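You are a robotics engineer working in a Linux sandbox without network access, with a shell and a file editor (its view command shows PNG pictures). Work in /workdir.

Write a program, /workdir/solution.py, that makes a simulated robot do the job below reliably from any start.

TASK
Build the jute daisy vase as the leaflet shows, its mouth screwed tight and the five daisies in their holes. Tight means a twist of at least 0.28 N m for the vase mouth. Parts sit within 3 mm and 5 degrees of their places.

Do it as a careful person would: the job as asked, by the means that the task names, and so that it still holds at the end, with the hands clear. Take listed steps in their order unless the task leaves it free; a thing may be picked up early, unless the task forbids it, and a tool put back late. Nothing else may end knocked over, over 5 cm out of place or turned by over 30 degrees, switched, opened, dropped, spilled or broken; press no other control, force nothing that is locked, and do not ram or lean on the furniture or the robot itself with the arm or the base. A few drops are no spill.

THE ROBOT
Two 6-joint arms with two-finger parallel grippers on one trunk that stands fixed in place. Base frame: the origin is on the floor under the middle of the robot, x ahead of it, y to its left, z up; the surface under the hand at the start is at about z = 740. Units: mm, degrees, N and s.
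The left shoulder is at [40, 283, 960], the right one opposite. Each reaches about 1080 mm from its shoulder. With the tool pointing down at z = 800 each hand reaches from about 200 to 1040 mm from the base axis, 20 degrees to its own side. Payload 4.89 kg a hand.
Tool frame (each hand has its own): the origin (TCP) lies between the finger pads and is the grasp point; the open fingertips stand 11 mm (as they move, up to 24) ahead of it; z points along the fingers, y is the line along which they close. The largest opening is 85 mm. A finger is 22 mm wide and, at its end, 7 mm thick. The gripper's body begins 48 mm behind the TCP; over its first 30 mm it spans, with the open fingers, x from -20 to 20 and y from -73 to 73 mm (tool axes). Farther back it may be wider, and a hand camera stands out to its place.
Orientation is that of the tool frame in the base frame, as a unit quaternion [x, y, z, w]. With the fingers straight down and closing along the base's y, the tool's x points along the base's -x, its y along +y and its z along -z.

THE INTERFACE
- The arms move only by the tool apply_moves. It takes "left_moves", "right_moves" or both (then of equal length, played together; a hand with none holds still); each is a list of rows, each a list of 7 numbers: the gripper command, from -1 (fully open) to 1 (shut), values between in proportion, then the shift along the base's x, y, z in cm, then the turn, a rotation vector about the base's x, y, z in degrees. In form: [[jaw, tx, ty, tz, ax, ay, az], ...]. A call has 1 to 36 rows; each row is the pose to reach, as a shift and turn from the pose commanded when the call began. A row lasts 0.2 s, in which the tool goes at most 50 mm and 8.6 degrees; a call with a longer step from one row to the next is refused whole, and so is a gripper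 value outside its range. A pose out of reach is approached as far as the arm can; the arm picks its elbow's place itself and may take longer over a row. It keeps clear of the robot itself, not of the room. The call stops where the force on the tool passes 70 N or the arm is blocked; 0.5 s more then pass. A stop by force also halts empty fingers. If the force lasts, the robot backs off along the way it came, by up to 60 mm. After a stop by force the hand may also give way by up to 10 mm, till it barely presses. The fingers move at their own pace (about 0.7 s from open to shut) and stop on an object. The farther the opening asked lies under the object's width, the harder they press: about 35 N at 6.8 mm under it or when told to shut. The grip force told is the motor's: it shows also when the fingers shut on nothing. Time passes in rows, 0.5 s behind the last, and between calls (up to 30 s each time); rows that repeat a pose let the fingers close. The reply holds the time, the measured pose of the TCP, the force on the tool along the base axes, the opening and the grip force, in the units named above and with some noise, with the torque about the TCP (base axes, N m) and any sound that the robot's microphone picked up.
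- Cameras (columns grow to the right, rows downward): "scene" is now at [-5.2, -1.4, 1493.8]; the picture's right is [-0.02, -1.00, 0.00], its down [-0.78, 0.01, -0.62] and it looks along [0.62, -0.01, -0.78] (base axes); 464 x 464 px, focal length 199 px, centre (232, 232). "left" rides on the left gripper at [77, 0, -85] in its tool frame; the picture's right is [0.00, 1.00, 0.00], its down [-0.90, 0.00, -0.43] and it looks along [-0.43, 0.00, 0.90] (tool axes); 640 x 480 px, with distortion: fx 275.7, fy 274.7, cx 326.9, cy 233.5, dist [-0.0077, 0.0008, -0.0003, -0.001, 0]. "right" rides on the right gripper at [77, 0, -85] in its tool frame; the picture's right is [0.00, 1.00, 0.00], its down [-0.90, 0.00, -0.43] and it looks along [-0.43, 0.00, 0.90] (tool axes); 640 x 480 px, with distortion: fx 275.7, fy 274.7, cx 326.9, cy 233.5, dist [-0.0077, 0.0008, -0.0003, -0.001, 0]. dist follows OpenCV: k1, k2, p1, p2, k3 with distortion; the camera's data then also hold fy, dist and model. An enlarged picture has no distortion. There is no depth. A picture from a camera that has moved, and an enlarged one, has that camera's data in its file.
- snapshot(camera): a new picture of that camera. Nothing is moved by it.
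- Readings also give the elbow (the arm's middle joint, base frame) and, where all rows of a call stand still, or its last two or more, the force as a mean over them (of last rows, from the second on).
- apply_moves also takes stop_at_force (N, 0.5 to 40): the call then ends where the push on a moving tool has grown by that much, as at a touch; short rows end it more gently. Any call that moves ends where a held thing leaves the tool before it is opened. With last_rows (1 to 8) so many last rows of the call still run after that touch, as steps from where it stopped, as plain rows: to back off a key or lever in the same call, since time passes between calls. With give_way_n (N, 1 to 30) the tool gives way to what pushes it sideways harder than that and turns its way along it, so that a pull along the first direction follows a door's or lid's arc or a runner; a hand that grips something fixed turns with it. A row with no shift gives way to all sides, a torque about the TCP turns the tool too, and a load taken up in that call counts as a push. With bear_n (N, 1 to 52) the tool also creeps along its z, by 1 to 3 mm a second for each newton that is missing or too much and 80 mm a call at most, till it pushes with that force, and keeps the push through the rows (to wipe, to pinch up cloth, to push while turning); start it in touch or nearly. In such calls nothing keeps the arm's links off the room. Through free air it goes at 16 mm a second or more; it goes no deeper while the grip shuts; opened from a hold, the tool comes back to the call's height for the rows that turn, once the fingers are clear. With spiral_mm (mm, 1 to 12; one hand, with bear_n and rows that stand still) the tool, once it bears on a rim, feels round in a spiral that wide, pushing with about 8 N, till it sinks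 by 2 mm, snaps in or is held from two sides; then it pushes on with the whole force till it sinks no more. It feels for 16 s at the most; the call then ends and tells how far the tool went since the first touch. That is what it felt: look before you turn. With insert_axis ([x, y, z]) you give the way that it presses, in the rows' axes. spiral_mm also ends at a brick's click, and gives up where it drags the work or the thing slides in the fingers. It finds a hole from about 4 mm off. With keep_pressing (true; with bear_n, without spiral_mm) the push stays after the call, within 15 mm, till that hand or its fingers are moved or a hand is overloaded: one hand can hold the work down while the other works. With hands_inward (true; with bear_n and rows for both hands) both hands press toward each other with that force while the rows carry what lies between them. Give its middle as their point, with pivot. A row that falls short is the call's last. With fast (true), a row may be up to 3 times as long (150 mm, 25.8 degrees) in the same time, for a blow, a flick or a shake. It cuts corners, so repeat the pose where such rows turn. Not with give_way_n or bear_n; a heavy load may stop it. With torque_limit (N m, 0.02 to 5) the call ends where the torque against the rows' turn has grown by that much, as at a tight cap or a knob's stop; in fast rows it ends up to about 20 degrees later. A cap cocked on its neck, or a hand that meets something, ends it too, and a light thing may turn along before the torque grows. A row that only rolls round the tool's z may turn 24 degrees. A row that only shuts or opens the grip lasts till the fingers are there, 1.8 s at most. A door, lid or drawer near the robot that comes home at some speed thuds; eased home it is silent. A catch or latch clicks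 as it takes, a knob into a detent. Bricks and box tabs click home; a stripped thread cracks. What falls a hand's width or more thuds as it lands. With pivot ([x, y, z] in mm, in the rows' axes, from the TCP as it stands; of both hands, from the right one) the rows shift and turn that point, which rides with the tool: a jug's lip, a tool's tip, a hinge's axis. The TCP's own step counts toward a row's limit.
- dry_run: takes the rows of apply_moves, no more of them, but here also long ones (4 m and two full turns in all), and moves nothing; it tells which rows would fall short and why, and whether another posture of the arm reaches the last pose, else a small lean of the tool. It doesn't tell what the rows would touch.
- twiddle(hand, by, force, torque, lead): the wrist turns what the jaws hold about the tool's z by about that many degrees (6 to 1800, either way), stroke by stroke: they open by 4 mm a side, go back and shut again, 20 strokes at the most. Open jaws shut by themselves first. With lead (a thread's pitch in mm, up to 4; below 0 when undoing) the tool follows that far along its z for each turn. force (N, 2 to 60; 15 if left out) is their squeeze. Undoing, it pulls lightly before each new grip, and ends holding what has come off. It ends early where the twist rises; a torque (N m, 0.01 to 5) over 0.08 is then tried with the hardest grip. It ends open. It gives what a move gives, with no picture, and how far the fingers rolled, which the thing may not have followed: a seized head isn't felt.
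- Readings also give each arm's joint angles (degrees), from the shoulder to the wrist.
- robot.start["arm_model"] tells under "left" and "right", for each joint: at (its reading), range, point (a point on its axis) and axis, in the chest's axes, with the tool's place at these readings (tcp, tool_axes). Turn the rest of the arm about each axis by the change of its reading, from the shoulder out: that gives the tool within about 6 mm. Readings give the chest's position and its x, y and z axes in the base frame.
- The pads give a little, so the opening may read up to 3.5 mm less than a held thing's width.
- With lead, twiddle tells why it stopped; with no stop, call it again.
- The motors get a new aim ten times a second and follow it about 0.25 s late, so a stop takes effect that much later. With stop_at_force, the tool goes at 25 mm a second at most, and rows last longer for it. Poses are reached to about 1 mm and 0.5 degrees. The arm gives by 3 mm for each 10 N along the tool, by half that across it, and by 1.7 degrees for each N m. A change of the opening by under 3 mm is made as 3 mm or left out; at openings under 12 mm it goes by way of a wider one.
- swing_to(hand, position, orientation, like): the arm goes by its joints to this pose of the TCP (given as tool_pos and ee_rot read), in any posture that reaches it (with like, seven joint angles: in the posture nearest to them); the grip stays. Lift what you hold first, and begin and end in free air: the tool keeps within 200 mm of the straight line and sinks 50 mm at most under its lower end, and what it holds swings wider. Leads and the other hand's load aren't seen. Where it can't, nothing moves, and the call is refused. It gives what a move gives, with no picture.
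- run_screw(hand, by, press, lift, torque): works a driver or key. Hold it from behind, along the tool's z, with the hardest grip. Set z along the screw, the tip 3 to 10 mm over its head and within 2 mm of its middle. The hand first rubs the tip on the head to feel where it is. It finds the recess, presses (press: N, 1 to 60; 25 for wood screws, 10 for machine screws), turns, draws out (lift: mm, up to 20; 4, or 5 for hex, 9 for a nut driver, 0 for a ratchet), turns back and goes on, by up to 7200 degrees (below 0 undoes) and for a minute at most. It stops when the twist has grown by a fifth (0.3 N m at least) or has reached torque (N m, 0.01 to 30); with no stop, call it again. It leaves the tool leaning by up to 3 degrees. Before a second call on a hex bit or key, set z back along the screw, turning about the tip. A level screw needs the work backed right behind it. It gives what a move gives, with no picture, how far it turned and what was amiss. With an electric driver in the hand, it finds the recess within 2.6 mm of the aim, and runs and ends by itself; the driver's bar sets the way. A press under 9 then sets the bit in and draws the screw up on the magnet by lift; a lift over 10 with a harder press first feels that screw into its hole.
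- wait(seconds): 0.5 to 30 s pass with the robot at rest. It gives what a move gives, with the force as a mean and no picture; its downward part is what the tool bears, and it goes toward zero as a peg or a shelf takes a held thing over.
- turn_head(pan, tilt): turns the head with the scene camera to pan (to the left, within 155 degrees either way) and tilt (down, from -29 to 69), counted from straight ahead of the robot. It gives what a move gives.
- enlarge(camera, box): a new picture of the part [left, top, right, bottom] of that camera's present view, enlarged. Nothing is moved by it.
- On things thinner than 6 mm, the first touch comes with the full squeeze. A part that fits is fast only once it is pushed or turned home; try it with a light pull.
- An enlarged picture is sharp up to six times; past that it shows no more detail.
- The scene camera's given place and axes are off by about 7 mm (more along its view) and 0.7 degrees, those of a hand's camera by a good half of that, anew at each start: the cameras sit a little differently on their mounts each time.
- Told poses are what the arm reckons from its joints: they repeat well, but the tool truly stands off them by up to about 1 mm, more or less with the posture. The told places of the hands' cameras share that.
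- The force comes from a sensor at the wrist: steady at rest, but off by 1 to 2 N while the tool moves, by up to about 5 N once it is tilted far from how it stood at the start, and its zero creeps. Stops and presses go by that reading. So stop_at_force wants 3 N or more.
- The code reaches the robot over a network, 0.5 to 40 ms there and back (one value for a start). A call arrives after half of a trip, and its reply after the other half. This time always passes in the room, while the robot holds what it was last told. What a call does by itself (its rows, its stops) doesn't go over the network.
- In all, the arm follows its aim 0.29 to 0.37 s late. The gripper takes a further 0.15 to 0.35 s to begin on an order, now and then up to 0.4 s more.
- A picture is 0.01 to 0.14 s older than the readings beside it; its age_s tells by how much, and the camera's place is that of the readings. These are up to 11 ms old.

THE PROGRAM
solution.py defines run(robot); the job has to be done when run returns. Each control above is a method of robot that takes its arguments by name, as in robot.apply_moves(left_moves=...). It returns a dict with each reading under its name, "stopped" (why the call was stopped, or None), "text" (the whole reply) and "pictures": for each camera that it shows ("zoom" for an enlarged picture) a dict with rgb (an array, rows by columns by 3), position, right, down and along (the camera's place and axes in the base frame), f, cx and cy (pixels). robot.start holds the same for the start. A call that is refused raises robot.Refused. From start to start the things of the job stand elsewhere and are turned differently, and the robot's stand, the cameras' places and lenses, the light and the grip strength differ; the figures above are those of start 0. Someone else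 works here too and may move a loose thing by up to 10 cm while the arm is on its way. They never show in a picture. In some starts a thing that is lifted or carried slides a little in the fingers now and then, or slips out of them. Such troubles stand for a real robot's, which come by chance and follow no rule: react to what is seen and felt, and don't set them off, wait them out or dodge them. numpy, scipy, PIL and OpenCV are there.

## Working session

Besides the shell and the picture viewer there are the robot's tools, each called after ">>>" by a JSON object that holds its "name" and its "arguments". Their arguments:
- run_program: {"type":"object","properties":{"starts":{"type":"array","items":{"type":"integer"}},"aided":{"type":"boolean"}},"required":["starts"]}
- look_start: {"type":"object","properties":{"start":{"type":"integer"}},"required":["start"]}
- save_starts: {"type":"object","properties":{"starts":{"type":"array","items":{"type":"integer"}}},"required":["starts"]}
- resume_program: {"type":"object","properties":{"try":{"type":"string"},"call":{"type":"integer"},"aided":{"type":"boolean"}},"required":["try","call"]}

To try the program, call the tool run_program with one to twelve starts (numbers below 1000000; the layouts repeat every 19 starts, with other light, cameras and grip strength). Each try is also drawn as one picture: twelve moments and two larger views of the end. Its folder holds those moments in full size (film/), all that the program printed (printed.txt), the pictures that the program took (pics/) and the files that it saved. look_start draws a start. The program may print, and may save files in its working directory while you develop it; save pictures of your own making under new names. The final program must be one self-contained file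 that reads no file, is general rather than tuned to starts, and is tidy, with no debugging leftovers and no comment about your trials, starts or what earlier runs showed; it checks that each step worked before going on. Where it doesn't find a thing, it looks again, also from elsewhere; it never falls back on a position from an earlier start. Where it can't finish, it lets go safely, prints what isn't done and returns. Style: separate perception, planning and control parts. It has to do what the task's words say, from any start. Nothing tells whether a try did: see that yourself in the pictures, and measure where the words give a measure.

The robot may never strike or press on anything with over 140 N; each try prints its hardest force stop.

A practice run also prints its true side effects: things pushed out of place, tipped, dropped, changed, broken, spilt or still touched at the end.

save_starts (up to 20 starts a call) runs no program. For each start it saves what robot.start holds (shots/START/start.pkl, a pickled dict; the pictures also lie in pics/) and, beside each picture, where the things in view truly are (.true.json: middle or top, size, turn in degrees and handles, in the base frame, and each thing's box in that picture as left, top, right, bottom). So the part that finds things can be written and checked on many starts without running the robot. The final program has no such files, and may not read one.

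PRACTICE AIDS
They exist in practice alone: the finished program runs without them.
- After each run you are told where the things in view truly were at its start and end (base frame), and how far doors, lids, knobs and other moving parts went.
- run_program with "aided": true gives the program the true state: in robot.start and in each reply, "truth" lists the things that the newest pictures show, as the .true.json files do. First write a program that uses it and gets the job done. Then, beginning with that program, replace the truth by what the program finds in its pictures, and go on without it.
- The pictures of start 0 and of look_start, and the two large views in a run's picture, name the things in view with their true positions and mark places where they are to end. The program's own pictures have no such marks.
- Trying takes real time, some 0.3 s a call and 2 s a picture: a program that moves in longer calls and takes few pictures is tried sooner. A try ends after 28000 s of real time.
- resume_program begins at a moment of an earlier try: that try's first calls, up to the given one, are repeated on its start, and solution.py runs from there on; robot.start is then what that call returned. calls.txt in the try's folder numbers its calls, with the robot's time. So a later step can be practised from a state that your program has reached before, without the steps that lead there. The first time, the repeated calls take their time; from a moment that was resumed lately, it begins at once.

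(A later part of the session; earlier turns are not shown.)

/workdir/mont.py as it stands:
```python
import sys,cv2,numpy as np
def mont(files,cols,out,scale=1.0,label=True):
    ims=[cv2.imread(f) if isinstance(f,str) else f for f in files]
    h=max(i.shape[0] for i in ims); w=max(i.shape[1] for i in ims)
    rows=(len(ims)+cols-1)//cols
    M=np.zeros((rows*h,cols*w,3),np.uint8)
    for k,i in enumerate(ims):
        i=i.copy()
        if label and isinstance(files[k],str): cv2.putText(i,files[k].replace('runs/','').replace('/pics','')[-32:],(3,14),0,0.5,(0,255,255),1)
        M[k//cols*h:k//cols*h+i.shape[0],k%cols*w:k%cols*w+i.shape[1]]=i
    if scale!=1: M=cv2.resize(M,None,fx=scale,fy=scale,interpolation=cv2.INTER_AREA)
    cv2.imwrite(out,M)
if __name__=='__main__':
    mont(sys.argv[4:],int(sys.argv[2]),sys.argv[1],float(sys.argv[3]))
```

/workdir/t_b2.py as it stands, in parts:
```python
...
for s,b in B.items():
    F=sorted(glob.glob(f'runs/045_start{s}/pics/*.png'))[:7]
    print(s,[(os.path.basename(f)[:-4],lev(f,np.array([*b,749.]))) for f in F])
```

>>> {"name": "run_program", "arguments": {"starts": [1012,1013,1014,1015,1016,1017,1018,1019,1020,1021,1022,1025]}}

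```text
start 1012: the program ran to its end; ended at 777 s after 470 calls; force stops 0; side effects: none; picture: runs/053_start1012/film.png
truly, at the start (base frame, mm): green wound ring middle [734.0, 354.0, 758.0], turned -56.0 degrees; cream wound ring middle [866.0, 245.0, 758.0], turned 167.0 degrees; red wound ring middle [868.0, 388.0, 758.0], turned -5.0 degrees; beige wound ring middle [867.0, 122.0, 758.0], turned 41.0 degrees; purple wound ring middle [749.0, 212.0, 758.0], turned 171.0 degrees; five-hole stem block middle [897.0, -180.0, 759.0], turned 11.0 degrees; short twine daisy middle [671.0, 147.0, 764.0], turned 120.0 degrees; short twine daisy middle [797.0, -100.0, 764.0], turned -170.0 degrees; middling twine daisy middle [870.0, 54.0, 755.0], turned -99.0 degrees; middling twine daisy middle [796.0, -271.0, 749.0], turned 31.0 degrees; tall twine daisy middle [913.0, -92.0, 752.0], turned -38.0 degrees; vase mouth middle [666.0, 17.0, 764.0], turned 63.0 degrees; vase foot middle [775.0, 105.0, 812.0], turned -90.0 degrees; project board middle [775.0, 105.0, 756.0], turned -90.0 degrees
truly, at the end (base frame, mm): green wound ring middle [775.0, 105.0, 774.0], turned -80.0 degrees; cream wound ring middle [774.0, 105.0, 793.0], turned 152.0 degrees; red wound ring middle [774.0, 105.0, 812.0], turned -29.0 degrees; beige wound ring middle [775.0, 105.0, 831.0], turned 37.0 degrees; purple wound ring middle [775.0, 105.0, 850.0], turned 157.0 degrees; five-hole stem block middle [775.0, 105.0, 889.0], turned 0.0 degrees; short twine daisy middle [775.0, 125.0, 908.0], turned -9.0 degrees; short twine daisy middle [775.0, 85.0, 908.0], turned 11.0 degrees; middling twine daisy middle [756.0, 106.0, 919.0], turned 130.0 degrees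; middling twine daisy middle [793.0, 105.0, 919.0], turned -171.0 degrees; tall twine daisy middle [774.0, 107.0, 931.0], turned -14.0 degrees; vase mouth middle [775.0, 105.0, 875.0], turned -5.0 degrees
cream ring: it has been moved; looking again.
The mouth is tight: it bore 1.12 N m.
The daisies stand within 2.1 mm of their places.
The vase is built.

start 1013: the program ran to its end; ended at 690 s after 408 calls; force stops 0; side effects: none; picture: runs/053_start1013/film.png
truly, at the start (base frame, mm): green wound ring middle [750.0, 433.0, 758.0], turned 76.0 degrees; cream wound ring middle [710.0, 248.0, 758.0], turned 170.0 degrees; red wound ring middle [570.0, 224.0, 758.0], turned -81.0 degrees; beige wound ring middle [666.0, 338.0, 758.0], turned 12.0 degrees; purple wound ring middle [578.0, 305.0, 758.0], turned 88.0 degrees; five-hole stem block middle [603.0, -93.0, 762.0], turned -83.0 degrees; short twine daisy middle [691.0, -135.0, 764.0], turned -154.0 degrees; short twine daisy middle [693.0, 68.0, 764.0], turned -14.0 degrees; middling twine daisy middle [787.0, 60.0, 754.0], turned -152.0 degrees; middling twine daisy middle [590.0, 100.0, 758.0], turned -166.0 degrees; tall twine daisy middle [786.0, 185.0, 757.0], turned -19.0 degrees; vase mouth middle [558.0, -15.0, 762.0], turned -90.0 degrees; vase foot middle [675.0, 155.0, 812.0], turned -90.0 degrees; project board middle [675.0, 155.0, 756.0], turned -90.0 degrees
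truly, at the end (base frame, mm): green wound ring middle [674.0, 155.0, 774.0], turned 53.0 degrees; cream wound ring middle [675.0, 156.0, 793.0], turned 155.0 degrees; red wound ring middle [675.0, 156.0, 812.0], turned -85.0 degrees; beige wound ring middle [674.0, 155.0, 831.0], turned -13.0 degrees; purple wound ring middle [675.0, 154.0, 850.0], turned 74.0 degrees; five-hole stem block middle [675.0, 156.0, 889.0], turned -90.0 degrees; short twine daisy middle [674.0, 137.0, 908.0], turned 165.0 degrees; short twine daisy middle [674.0, 174.0, 908.0], turned -10.0 degrees; middling twine daisy middle [655.0, 156.0, 919.0], turned 19.0 degrees; middling twine daisy middle [693.0, 157.0, 919.0], turned -18.0 degrees; tall twine daisy middle [675.0, 156.0, 931.0], turned -7.0 degrees; vase mouth middle [675.0, 155.0, 875.0], turned 150.0 degrees
The mouth is tight: it bore 0.82 N m.
The daisies stand within 1.6 mm of their places.
The vase is built.

start 1014: the program ran to its end; ended at 661 s after 422 calls; force stops 0; side effects: none; picture: runs/053_start1014/film.png
truly, at the start (base frame, mm): green wound ring middle [678.0, 147.0, 758.0], turned 21.0 degrees; cream wound ring middle [756.0, 94.0, 758.0], turned -4.0 degrees; red wound ring middle [734.0, 319.0, 758.0], turned -132.0 degrees; beige wound ring middle [789.0, 184.0, 758.0], turned -172.0 degrees; purple wound ring middle [632.0, 64.0, 758.0], turned 2.0 degrees; five-hole stem block middle [641.0, -215.0, 762.0], turned 116.0 degrees; short twine daisy middle [837.0, -407.0, 768.0], turned -25.0 degrees; short twine daisy middle [825.0, 35.0, 755.0], turned -121.0 degrees; middling twine daisy middle [811.0, -95.0, 758.0], turned 162.0 degrees; middling twine daisy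 middle [845.0, -275.0, 753.0], turned 37.0 degrees; tall twine daisy middle [755.0, -212.0, 774.0], turned -107.0 degrees; vase mouth middle [642.0, -113.0, 764.0], turned -113.0 degrees; vase foot middle [725.0, 5.0, 812.0], turned -90.0 degrees
truly, at the end (base frame, mm): green wound ring middle [725.0, 5.0, 774.0], turned 10.0 degrees; cream wound ring middle [726.0, 5.0, 793.0], turned -12.0 degrees; red wound ring middle [725.0, 5.0, 812.0], turned -163.0 degrees; beige wound ring middle [726.0, 5.0, 831.0], turned 164.0 degrees; purple wound ring middle [725.0, 5.0, 850.0], turned -12.0 degrees; five-hole stem block middle [724.0, 5.0, 889.0], turned 91.0 degrees; short twine daisy middle [724.0, -14.0, 908.0], turned 72.0 degrees; short twine daisy middle [724.0, 24.0, 908.0], turned 115.0 degrees; middling twine daisy middle [706.0, 6.0, 919.0], turned 125.0 degrees; middling twine daisy middle [745.0, 6.0, 919.0], turned 163.0 degrees; tall twine daisy middle [724.0, 7.0, 931.0], turned 170.0 degrees; vase mouth middle [725.0, 5.0, 875.0], turned -175.0 degrees
The mouth is tight: it bore 0.87 N m.
The daisies stand within 1.9 mm of their places.
The vase is built.

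start 1015: the program ran to its end; ended at 891 s after 536 calls; force stops 0; side effects: none; picture: runs/053_start1015/film.png
truly, at the start (base frame, mm): green wound ring middle [667.0, 287.0, 758.0], turned -69.0 degrees; cream wound ring middle [814.0, 211.0, 758.0], turned -135.0 degrees; red wound ring middle [786.0, 423.0, 758.0], turned 171.0 degrees; beige wound ring middle [866.0, 303.0, 758.0], turned -19.0 degrees; purple wound ring middle [736.0, 213.0, 758.0], turned -90.0 degrees; five-hole stem block middle [658.0, -141.0, 760.0], turned 164.0 degrees; short twine daisy middle [832.0, -308.0, 768.0], turned 30.0 degrees; short twine daisy middle [923.0, -29.0, 749.0], turned 153.0 degrees; middling twine daisy middle [784.0, -94.0, 758.0], turned 8.0 degrees; middling twine daisy middle [781.0, -211.0, 756.0], turned 154.0 degrees; tall twine daisy middle [886.0, 91.0, 757.0], turned -76.0 degrees; vase mouth middle [740.0, -2.0, 764.0], turned -63.0 degrees; vase foot middle [775.0, 105.0, 812.0], turned -90.0 degrees
truly, at the end (base frame, mm): green wound ring middle [775.0, 106.0, 774.0], turned -81.0 degrees; cream wound ring middle [775.0, 105.0, 793.0], turned -148.0 degrees; red wound ring middle [776.0, 105.0, 812.0], turned 143.0 degrees; beige wound ring middle [775.0, 105.0, 831.0], turned -49.0 degrees; purple wound ring middle [776.0, 105.0, 850.0], turned -107.0 degrees; five-hole stem block middle [775.0, 105.0, 889.0], turned 179.0 degrees; short twine daisy middle [774.0, 87.0, 908.0], turned 55.0 degrees; short twine daisy middle [775.0, 125.0, 908.0], turned 146.0 degrees; middling twine daisy middle [793.0, 106.0, 919.0], turned 139.0 degrees; middling twine daisy middle [756.0, 107.0, 919.0], turned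 135.0 degrees; tall twine daisy middle [774.0, 107.0, 931.0], turned -11.0 degrees; vase mouth middle [775.0, 105.0, 875.0], turned 162.0 degrees
The mouth is tight: it bore 0.74 N m.
short red daisy: it has been moved; looking again.
tall pink daisy: it slipped out of the fingers; looking again.
The daisies stand within 2.4 mm of their places.
The vase is built.

start 1016: the program ran to its end; ended at 812 s after 469 calls; force stops 0; side effects: none; picture: runs/053_start1016/film.png
truly, at the start (base frame, mm): green wound ring middle [620.0, 245.0, 758.0], turned -90.0 degrees; cream wound ring middle [743.0, 167.0, 758.0], turned -30.0 degrees; red wound ring middle [678.0, 347.0, 758.0], turned -159.0 degrees; beige wound ring middle [715.0, 255.0, 758.0], turned -90.0 degrees; purple wound ring middle [579.0, 40.0, 758.0], turned -111.0 degrees; five-hole stem block middle [554.0, -159.0, 759.0], turned 103.0 degrees; short twine daisy middle [785.0, -211.0, 764.0], turned -114.0 degrees; short twine daisy middle [760.0, 56.0, 764.0], turned 179.0 degrees; middling twine daisy middle [703.0, -137.0, 758.0], turned -4.0 degrees; middling twine daisy middle [664.0, -206.0, 758.0], turned 76.0 degrees; tall twine daisy middle [780.0, -36.0, 761.0], turned 178.0 degrees; vase mouth middle [575.0, -47.0, 764.0], turned -134.0 degrees; vase foot middle [675.0, 55.0, 812.0], turned -90.0 degrees; project board middle [675.0, 55.0, 756.0], turned -90.0 degrees
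truly, at the end (base frame, mm): green wound ring middle [675.0, 55.0, 774.0], turned -109.0 degrees; cream wound ring middle [676.0, 56.0, 793.0], turned -40.0 degrees; red wound ring middle [675.0, 55.0, 812.0], turned 168.0 degrees; beige wound ring middle [675.0, 56.0, 831.0], turned -116.0 degrees; purple wound ring middle [674.0, 56.0, 850.0], turned -115.0 degrees; five-hole stem block middle [675.0, 55.0, 889.0], turned 90.0 degrees; short twine daisy middle [675.0, 36.0, 908.0], turned 139.0 degrees; short twine daisy middle [676.0, 75.0, 908.0], turned -3.0 degrees; middling twine daisy middle [654.0, 54.0, 919.0], turned 105.0 degrees; middling twine daisy middle [694.0, 54.0, 919.0], turned -173.0 degrees; tall twine daisy middle [676.0, 53.0, 931.0], turned -16.0 degrees; vase mouth middle [675.0, 55.0, 875.0], turned 82.0 degrees
The mouth is tight: it bore 0.83 N m.
The daisies stand within 2.0 mm of their places.
The vase is built.

start 1017: the program ran to its end; ended at 784 s after 485 calls; force stops 0; side effects: none; picture: runs/053_start1017/film.png
truly, at the start (base frame, mm): green wound ring middle [727.0, 379.0, 758.0], turned -177.0 degrees; cream wound ring middle [790.0, 163.0, 758.0], turned 44.0 degrees; red wound ring middle [800.0, 332.0, 758.0], turned 86.0 degrees; beige wound ring middle [787.0, 251.0, 758.0], turned -63.0 degrees; purple wound ring middle [640.0, 219.0, 758.0], turned -34.0 degrees; five-hole stem block middle [637.0, 100.0, 762.0], turned -7.0 degrees; short twine daisy middle [878.0, -289.0, 768.0], turned 151.0 degrees; middling twine daisy middle [837.0, -35.0, 754.0], turned -20.0 degrees; middling twine daisy middle [823.0, -200.0, 758.0], turned 173.0 degrees; tall twine daisy middle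 [831.0, -131.0, 757.0], turned 32.0 degrees; vase mouth middle [675.0, -60.0, 764.0], turned -90.0 degrees; vase foot middle [725.0, 55.0, 812.0], turned -90.0 degrees; project board middle [725.0, 55.0, 756.0], turned -90.0 degrees
truly, at the end (base frame, mm): green wound ring middle [725.0, 56.0, 774.0], turned 154.0 degrees; cream wound ring middle [724.0, 56.0, 793.0], turned 38.0 degrees; red wound ring middle [725.0, 56.0, 812.0], turned 59.0 degrees; beige wound ring middle [725.0, 55.0, 831.0], turned -90.0 degrees; purple wound ring middle [724.0, 56.0, 850.0], turned -53.0 degrees; five-hole stem block middle [724.0, 55.0, 889.0], turned -1.0 degrees; short twine daisy middle [724.0, 36.0, 908.0], turned -36.0 degrees; short twine daisy middle [724.0, 74.0, 908.0], turned 154.0 degrees; middling twine daisy middle [745.0, 54.0, 919.0], turned 164.0 degrees; middling twine daisy middle [703.0, 54.0, 919.0], turned 91.0 degrees; tall twine daisy middle [723.0, 57.0, 931.0], turned 168.0 degrees; vase mouth middle [725.0, 55.0, 875.0], turned -146.0 degrees
truly, parts that move: light switch rocker turns from -7 (shut) to 7 (open) degrees: 7 at the start, 7 to 7 on the way, 7 at the end
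The mouth is tight: it bore 1.07 N m.
middling white daisy: it slipped out of the fingers; looking again.
The daisies stand within 2.9 mm of their places.
The vase is built.

start 1018: the program ran to its end; ended at 693 s after 420 calls; force stops 0; side effects: none; picture: runs/053_start1018/film.png
truly, at the start (base frame, mm): green wound ring middle [533.0, 236.0, 758.0], turned 87.0 degrees; cream wound ring middle [714.0, 156.0, 758.0], turned 47.0 degrees; red wound ring middle [652.0, 360.0, 758.0], turned -133.0 degrees; beige wound ring middle [665.0, 255.0, 758.0], turned -90.0 degrees; purple wound ring middle [575.0, 165.0, 758.0], turned -90.0 degrees; five-hole stem block middle [572.0, -195.0, 762.0], turned -111.0 degrees; short twine daisy middle [524.0, -202.0, 756.0], turned -162.0 degrees; short twine daisy middle [731.0, 228.0, 764.0], turned -156.0 degrees; middling twine daisy middle [636.0, -21.0, 758.0], turned -97.0 degrees; middling twine daisy middle [672.0, -302.0, 749.0], turned 98.0 degrees; tall twine daisy middle [728.0, -54.0, 761.0], turned -176.0 degrees; vase mouth middle [523.0, -70.0, 764.0], turned 73.0 degrees; vase foot middle [625.0, 55.0, 812.0], turned -90.0 degrees; project board middle [625.0, 55.0, 756.0], turned -90.0 degrees
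truly, at the end (base frame, mm): green wound ring middle [625.0, 54.0, 774.0], turned 63.0 degrees; cream wound ring middle [625.0, 56.0, 793.0], turned 34.0 degrees; red wound ring middle [625.0, 55.0, 812.0], turned -170.0 degrees; beige wound ring middle [625.0, 56.0, 831.0], turned -113.0 degrees; purple wound ring middle [625.0, 56.0, 850.0], turned -107.0 degrees; five-hole stem block middle [624.0, 55.0, 889.0], turned -90.0 degrees; short twine daisy middle [625.0, 34.0, 908.0], turned 132.0 degrees; short twine daisy middle [624.0, 74.0, 908.0], turned -11.0 degrees; middling twine daisy middle [605.0, 56.0, 919.0], turned -169.0 degrees; middling twine daisy middle [644.0, 55.0, 919.0], turned 170.0 degrees; tall twine daisy middle [623.0, 57.0, 931.0], turned 161.0 degrees; vase mouth middle [625.0, 55.0, 875.0], turned -28.0 degrees
The mouth is tight: it bore 0.86 N m.
The daisies stand within 2.1 mm of their places.
The vase is built.

start 1019: the program ran to its end; ended at 770 s after 469 calls; force stops 0; side effects: none; picture: runs/053_start1019/film.png
truly, at the start (base frame, mm): green wound ring middle [639.0, 297.0, 758.0], turned -55.0 degrees; cream wound ring middle [728.0, 212.0, 758.0], turned 23.0 degrees; red wound ring middle [798.0, 358.0, 758.0], turned -48.0 degrees; beige wound ring middle [814.0, 248.0, 758.0], turned 14.0 degrees; purple wound ring middle [626.0, 112.0, 758.0], turned 114.0 degrees; five-hole stem block middle [606.0, -130.0, 760.0], turned 55.0 degrees; short twine daisy middle [724.0, -170.0, 764.0], turned -82.0 degrees; short twine daisy middle [757.0, 4.0, 764.0], turned -177.0 degrees; middling twine daisy middle [840.0, 55.0, 753.0], turned 44.0 degrees; middling twine daisy middle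 [836.0, -151.0, 753.0], turned 126.0 degrees; tall twine daisy middle [763.0, -74.0, 775.0], turned -79.0 degrees; vase mouth middle [746.0, -243.0, 760.0], turned -62.0 degrees; vase foot middle [725.0, 105.0, 812.0], turned -90.0 degrees; project board middle [725.0, 105.0, 756.0], turned -90.0 degrees
truly, at the end (base frame, mm): green wound ring middle [725.0, 104.0, 774.0], turned -69.0 degrees; cream wound ring middle [725.0, 105.0, 793.0], turned 9.0 degrees; red wound ring middle [725.0, 105.0, 812.0], turned -76.0 degrees; beige wound ring middle [725.0, 104.0, 831.0], turned -6.0 degrees; purple wound ring middle [725.0, 105.0, 850.0], turned 100.0 degrees; five-hole stem block middle [725.0, 105.0, 889.0], turned -3.0 degrees; short twine daisy middle [723.0, 86.0, 908.0], turned -21.0 degrees; short twine daisy middle [725.0, 125.0, 908.0], turned 51.0 degrees; middling twine daisy middle [704.0, 105.0, 919.0], turned 131.0 degrees; middling twine daisy middle [745.0, 106.0, 919.0], turned 166.0 degrees; tall twine daisy middle [724.0, 103.0, 931.0], turned 11.0 degrees; vase mouth middle [725.0, 105.0, 875.0], turned -116.0 degrees
The mouth is tight: it bore 0.97 N m.
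The daisies stand within 2.6 mm of their places.
The vase is built.

start 1020: the program ran to its end; ended at 684 s after 430 calls; force stops 0; side effects: none; picture: runs/053_start1020/film.png
truly, at the start (base frame, mm): green wound ring middle [741.0, 506.0, 754.0], turned 124.0 degrees; cream wound ring middle [825.0, 265.0, 758.0], turned -90.0 degrees; red wound ring middle [824.0, 439.0, 758.0], turned -73.0 degrees; beige wound ring middle [835.0, 356.0, 758.0], turned -7.0 degrees; purple wound ring middle [690.0, 250.0, 758.0], turned -39.0 degrees; five-hole stem block middle [774.0, -151.0, 762.0], turned -77.0 degrees; short twine daisy middle [686.0, 145.0, 764.0], turned -65.0 degrees; short twine daisy middle [882.0, 39.0, 764.0], turned -66.0 degrees; middling twine daisy middle [790.0, 5.0, 758.0], turned -171.0 degrees; middling twine daisy middle [843.0, -238.0, 749.0], turned -100.0 degrees; tall twine daisy middle [901.0, 203.0, 757.0], turned -152.0 degrees; vase mouth middle [653.0, 49.0, 761.0], turned -102.0 degrees
truly, at the end (base frame, mm): green wound ring middle [774.0, 155.0, 774.0], turned 83.0 degrees; cream wound ring middle [774.0, 155.0, 793.0], turned -99.0 degrees; red wound ring middle [775.0, 156.0, 812.0], turned -96.0 degrees; beige wound ring middle [774.0, 155.0, 831.0], turned -27.0 degrees; purple wound ring middle [774.0, 154.0, 850.0], turned -47.0 degrees; five-hole stem block middle [776.0, 155.0, 889.0], turned -91.0 degrees; short twine daisy middle [776.0, 135.0, 908.0], turned -21.0 degrees; short twine daisy middle [776.0, 174.0, 908.0], turned -1.0 degrees; middling twine daisy middle [756.0, 156.0, 919.0], turned -177.0 degrees; middling twine daisy middle [794.0, 156.0, 919.0],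 turned 174.0 degrees; tall twine daisy middle [776.0, 156.0, 931.0], turned 112.0 degrees; vase mouth middle [775.0, 155.0, 875.0], turned 177.0 degrees
The mouth is tight: it bore 0.85 N m.
The daisies stand within 1.6 mm of their places.
The vase is built.

start 1021: the program ran to its end; ended at 727 s after 442 calls; force stops 0; side effects: none; picture: runs/053_start1021/film.png
truly, at the start (base frame, mm): green wound ring middle [681.0, 135.0, 758.0], turned -155.0 degrees; cream wound ring middle [819.0, 86.0, 758.0], turned -101.0 degrees; red wound ring middle [694.0, 255.0, 758.0], turned 145.0 degrees; beige wound ring middle [825.0, -16.0, 758.0], turned 8.0 degrees; purple wound ring middle [801.0, 258.0, 758.0], turned -23.0 degrees; five-hole stem block middle [629.0, -146.0, 762.0], turned -115.0 degrees; short twine daisy middle [725.0, -350.0, 763.0], turned -147.0 degrees; short twine daisy middle [779.0, -149.0, 780.0], turned -90.0 degrees; middling twine daisy middle [723.0, -140.0, 758.0], turned -39.0 degrees; middling twine daisy middle [830.0, -379.0, 753.0], turned -13.0 degrees; tall twine daisy middle [779.0, -245.0, 803.0], turned -90.0 degrees; vase mouth middle [635.0, -34.0, 764.0], turned -84.0 degrees; vase foot middle [725.0, -45.0, 812.0], turned -90.0 degrees; project board middle [725.0, -45.0, 756.0], turned -90.0 degrees
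truly, at the end (base frame, mm): green wound ring middle [725.0, -45.0, 774.0], turned -168.0 degrees; cream wound ring middle [725.0, -45.0, 793.0], turned -131.0 degrees; red wound ring middle [724.0, -45.0, 812.0], turned 116.0 degrees; beige wound ring middle [724.0, -45.0, 831.0], turned -3.0 degrees; purple wound ring middle [725.0, -45.0, 850.0], turned -56.0 degrees; five-hole stem block middle [724.0, -46.0, 889.0], turned -89.0 degrees; short twine daisy middle [724.0, -64.0, 908.0], turned 176.0 degrees; short twine daisy middle [724.0, -26.0, 908.0], turned 170.0 degrees; middling twine daisy middle [706.0, -44.0, 919.0], turned 165.0 degrees; middling twine daisy middle [745.0, -44.0, 919.0], turned 169.0 degrees; tall twine daisy middle [724.0, -45.0, 931.0], turned 33.0 degrees; vase mouth middle [725.0, -45.0, 875.0], turned -157.0 degrees
truly, parts that move: light switch rocker turns from -7 (shut) to 7 (open) degrees: 7 at the start, 7 to 7 on the way, 7 at the end
cream ring: it slipped out of the fingers; looking again.
The mouth is tight: it bore 0.94 N m.
The daisies stand within 1.4 mm of their places.
The vase is built.

start 1022: the program ran to its end; ended at 695 s after 430 calls; force stops 0; side effects: none; picture: runs/053_start1022/film.png
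truly, at the start (base frame, mm): green wound ring middle [616.0, 108.0, 758.0], turned 1.0 degrees; cream wound ring middle [824.0, 82.0, 758.0], turned 15.0 degrees; red wound ring middle [604.0, 293.0, 756.0], turned 91.0 degrees; beige wound ring middle [765.0, 255.0, 758.0], turned -90.0 degrees; purple wound ring middle [792.0, 326.0, 758.0], turned -124.0 degrees; five-hole stem block middle [661.0, -192.0, 762.0], turned 94.0 degrees; short twine daisy middle [706.0, -288.0, 753.0], turned -6.0 degrees; short twine daisy middle [780.0, -50.0, 779.0], turned -90.0 degrees; middling twine daisy middle [834.0, -60.0, 753.0], turned 136.0 degrees; middling twine daisy middle [783.0, -284.0, 753.0], turned -53.0 degrees; tall twine daisy middle [751.0, -157.0, 774.0], turned -116.0 degrees; vase mouth middle [682.0, -42.0, 764.0], turned 169.0 degrees; vase foot middle [725.0, 55.0, 812.0], turned -90.0 degrees; project board middle [725.0, 55.0, 756.0], turned -90.0 degrees
truly, at the end (base frame, mm): green wound ring middle [724.0, 55.0, 774.0], turned -12.0 degrees; cream wound ring middle [725.0, 55.0, 793.0], turned 9.0 degrees; red wound ring middle [725.0, 55.0, 812.0], turned 69.0 degrees; beige wound ring middle [725.0, 55.0, 831.0], turned -121.0 degrees; purple wound ring middle [725.0, 56.0, 850.0], turned -156.0 degrees; five-hole stem block middle [724.0, 55.0, 889.0], turned 92.0 degrees; short twine daisy middle [725.0, 36.0, 908.0], turned -54.0 degrees; short twine daisy middle [723.0, 75.0, 908.0], turned -17.0 degrees; middling twine daisy middle [703.0, 56.0, 919.0], turned 147.0 degrees; middling twine daisy middle [745.0, 54.0, 919.0], turned -175.0 degrees; tall twine daisy middle [723.0, 53.0, 931.0], turned 171.0 degrees; vase mouth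 middle [725.0, 55.0, 875.0], turned 112.0 degrees
The mouth is tight: it bore 1.01 N m.
The daisies stand within 2.5 mm of their places.
The vase is built.

start 1025: the program ran to its end; ended at 800 s after 493 calls; force stops 0; side effects: none; picture: runs/053_start1025/film.png
truly, at the start (base frame, mm): green wound ring middle [743.0, 142.0, 758.0], turned 25.0 degrees; cream wound ring middle [876.0, 218.0, 758.0], turned 92.0 degrees; red wound ring middle [675.0, 273.0, 758.0], turned 123.0 degrees; beige wound ring middle [865.0, 89.0, 758.0], turned 86.0 degrees; purple wound ring middle [684.0, 24.0, 758.0], turned 73.0 degrees; five-hole stem block middle [739.0, -145.0, 762.0], turned 148.0 degrees; short twine daisy middle [873.0, -261.0, 764.0], turned -169.0 degrees; short twine daisy middle [875.0, 15.0, 756.0], turned 36.0 degrees; middling twine daisy middle [898.0, -66.0, 754.0], turned -65.0 degrees; middling twine daisy middle [667.0, -200.0, 754.0], turned 101.0 degrees; tall twine daisy middle [799.0, -43.0, 761.0], turned 128.0 degrees; vase mouth middle [725.0, -60.0, 764.0], turned -90.0 degrees; vase foot middle [775.0, 55.0, 812.0], turned -90.0 degrees; project board middle [775.0, 55.0, 756.0], turned -90.0 degrees
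truly, at the end (base frame, mm): green wound ring middle [775.0, 55.0, 774.0], turned 12.0 degrees; cream wound ring middle [775.0, 55.0, 793.0], turned 76.0 degrees; red wound ring middle [775.0, 55.0, 812.0], turned 93.0 degrees; beige wound ring middle [775.0, 55.0, 831.0], turned 123.0 degrees; purple wound ring middle [774.0, 55.0, 850.0], turned 55.0 degrees; five-hole stem block middle [775.0, 55.0, 889.0], turned 90.0 degrees; short twine daisy middle [775.0, 36.0, 908.0], turned 170.0 degrees; short twine daisy middle [774.0, 75.0, 908.0], turned -34.0 degrees; middling twine daisy middle [754.0, 56.0, 919.0], turned -178.0 degrees; middling twine daisy middle [796.0, 57.0, 919.0], turned 165.0 degrees; tall twine daisy middle [774.0, 53.0, 931.0], turned 169.0 degrees; vase mouth middle [775.0, 55.0, 875.0], turned -153.0 degrees
The mouth is tight: it bore 0.95 N m.
The daisies stand within 2.4 mm of their places.
The vase is built.
```

```bash
cd /workdir && cmp solution.py final_053.py && echo same; ls runs/053_start1017/pics | tail -8; sed -n 1,22p solution.py; grep -n "open(\|pickle\|truth\|imwrite\|np.load\|np.save" solution.py
```

```text
same
525_zoom.json
525_zoom.png
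526_zoom.json
526_zoom.png
529_zoom.json
529_zoom.png
531_zoom.json
531_zoom.png
"""Builds the jute daisy vase: five rings, the screwed mouth, the stem block and five daisies.

Parts of this file: kit and geometry, perception, planning, control, and the job itself.
Lengths are in mm and angles in degrees; poses are in the base frame unless said otherwise.
"""
from collections import Counter
from contextlib import contextmanager, suppress
from copy import copy
from dataclasses import dataclass, field, replace
from functools import lru_cache
from itertools import combinations, product

import cv2
import numpy as np
from scipy import ndimage
from scipy.optimize import least_squares
from scipy.spatial.transform import Rotation


# ======================================================================================
# Geometry
# ======================================================================================
```

```bash
cd /workdir && python - <<'E'
import glob,cv2
from mont import mont
fs=[sorted(glob.glob(r+'/pics/*.png'))[-1] for r in sorted(glob.glob('runs/053_start*'))]
ims=[]
for f in fs:
    im=cv2.imread(f); s=330/max(im.shape[:2]); im=cv2.resize(im,None,fx=s,fy=s,interpolation=cv2.INTER_AREA)
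    cv2.putText(im,f.split('/')[1][-4:],(3,16),0,0.6,(0,255,255),2); ims.append(im)
mont(ims,4,'/tmp/ends.png')
E
```

```text
(no output)
```

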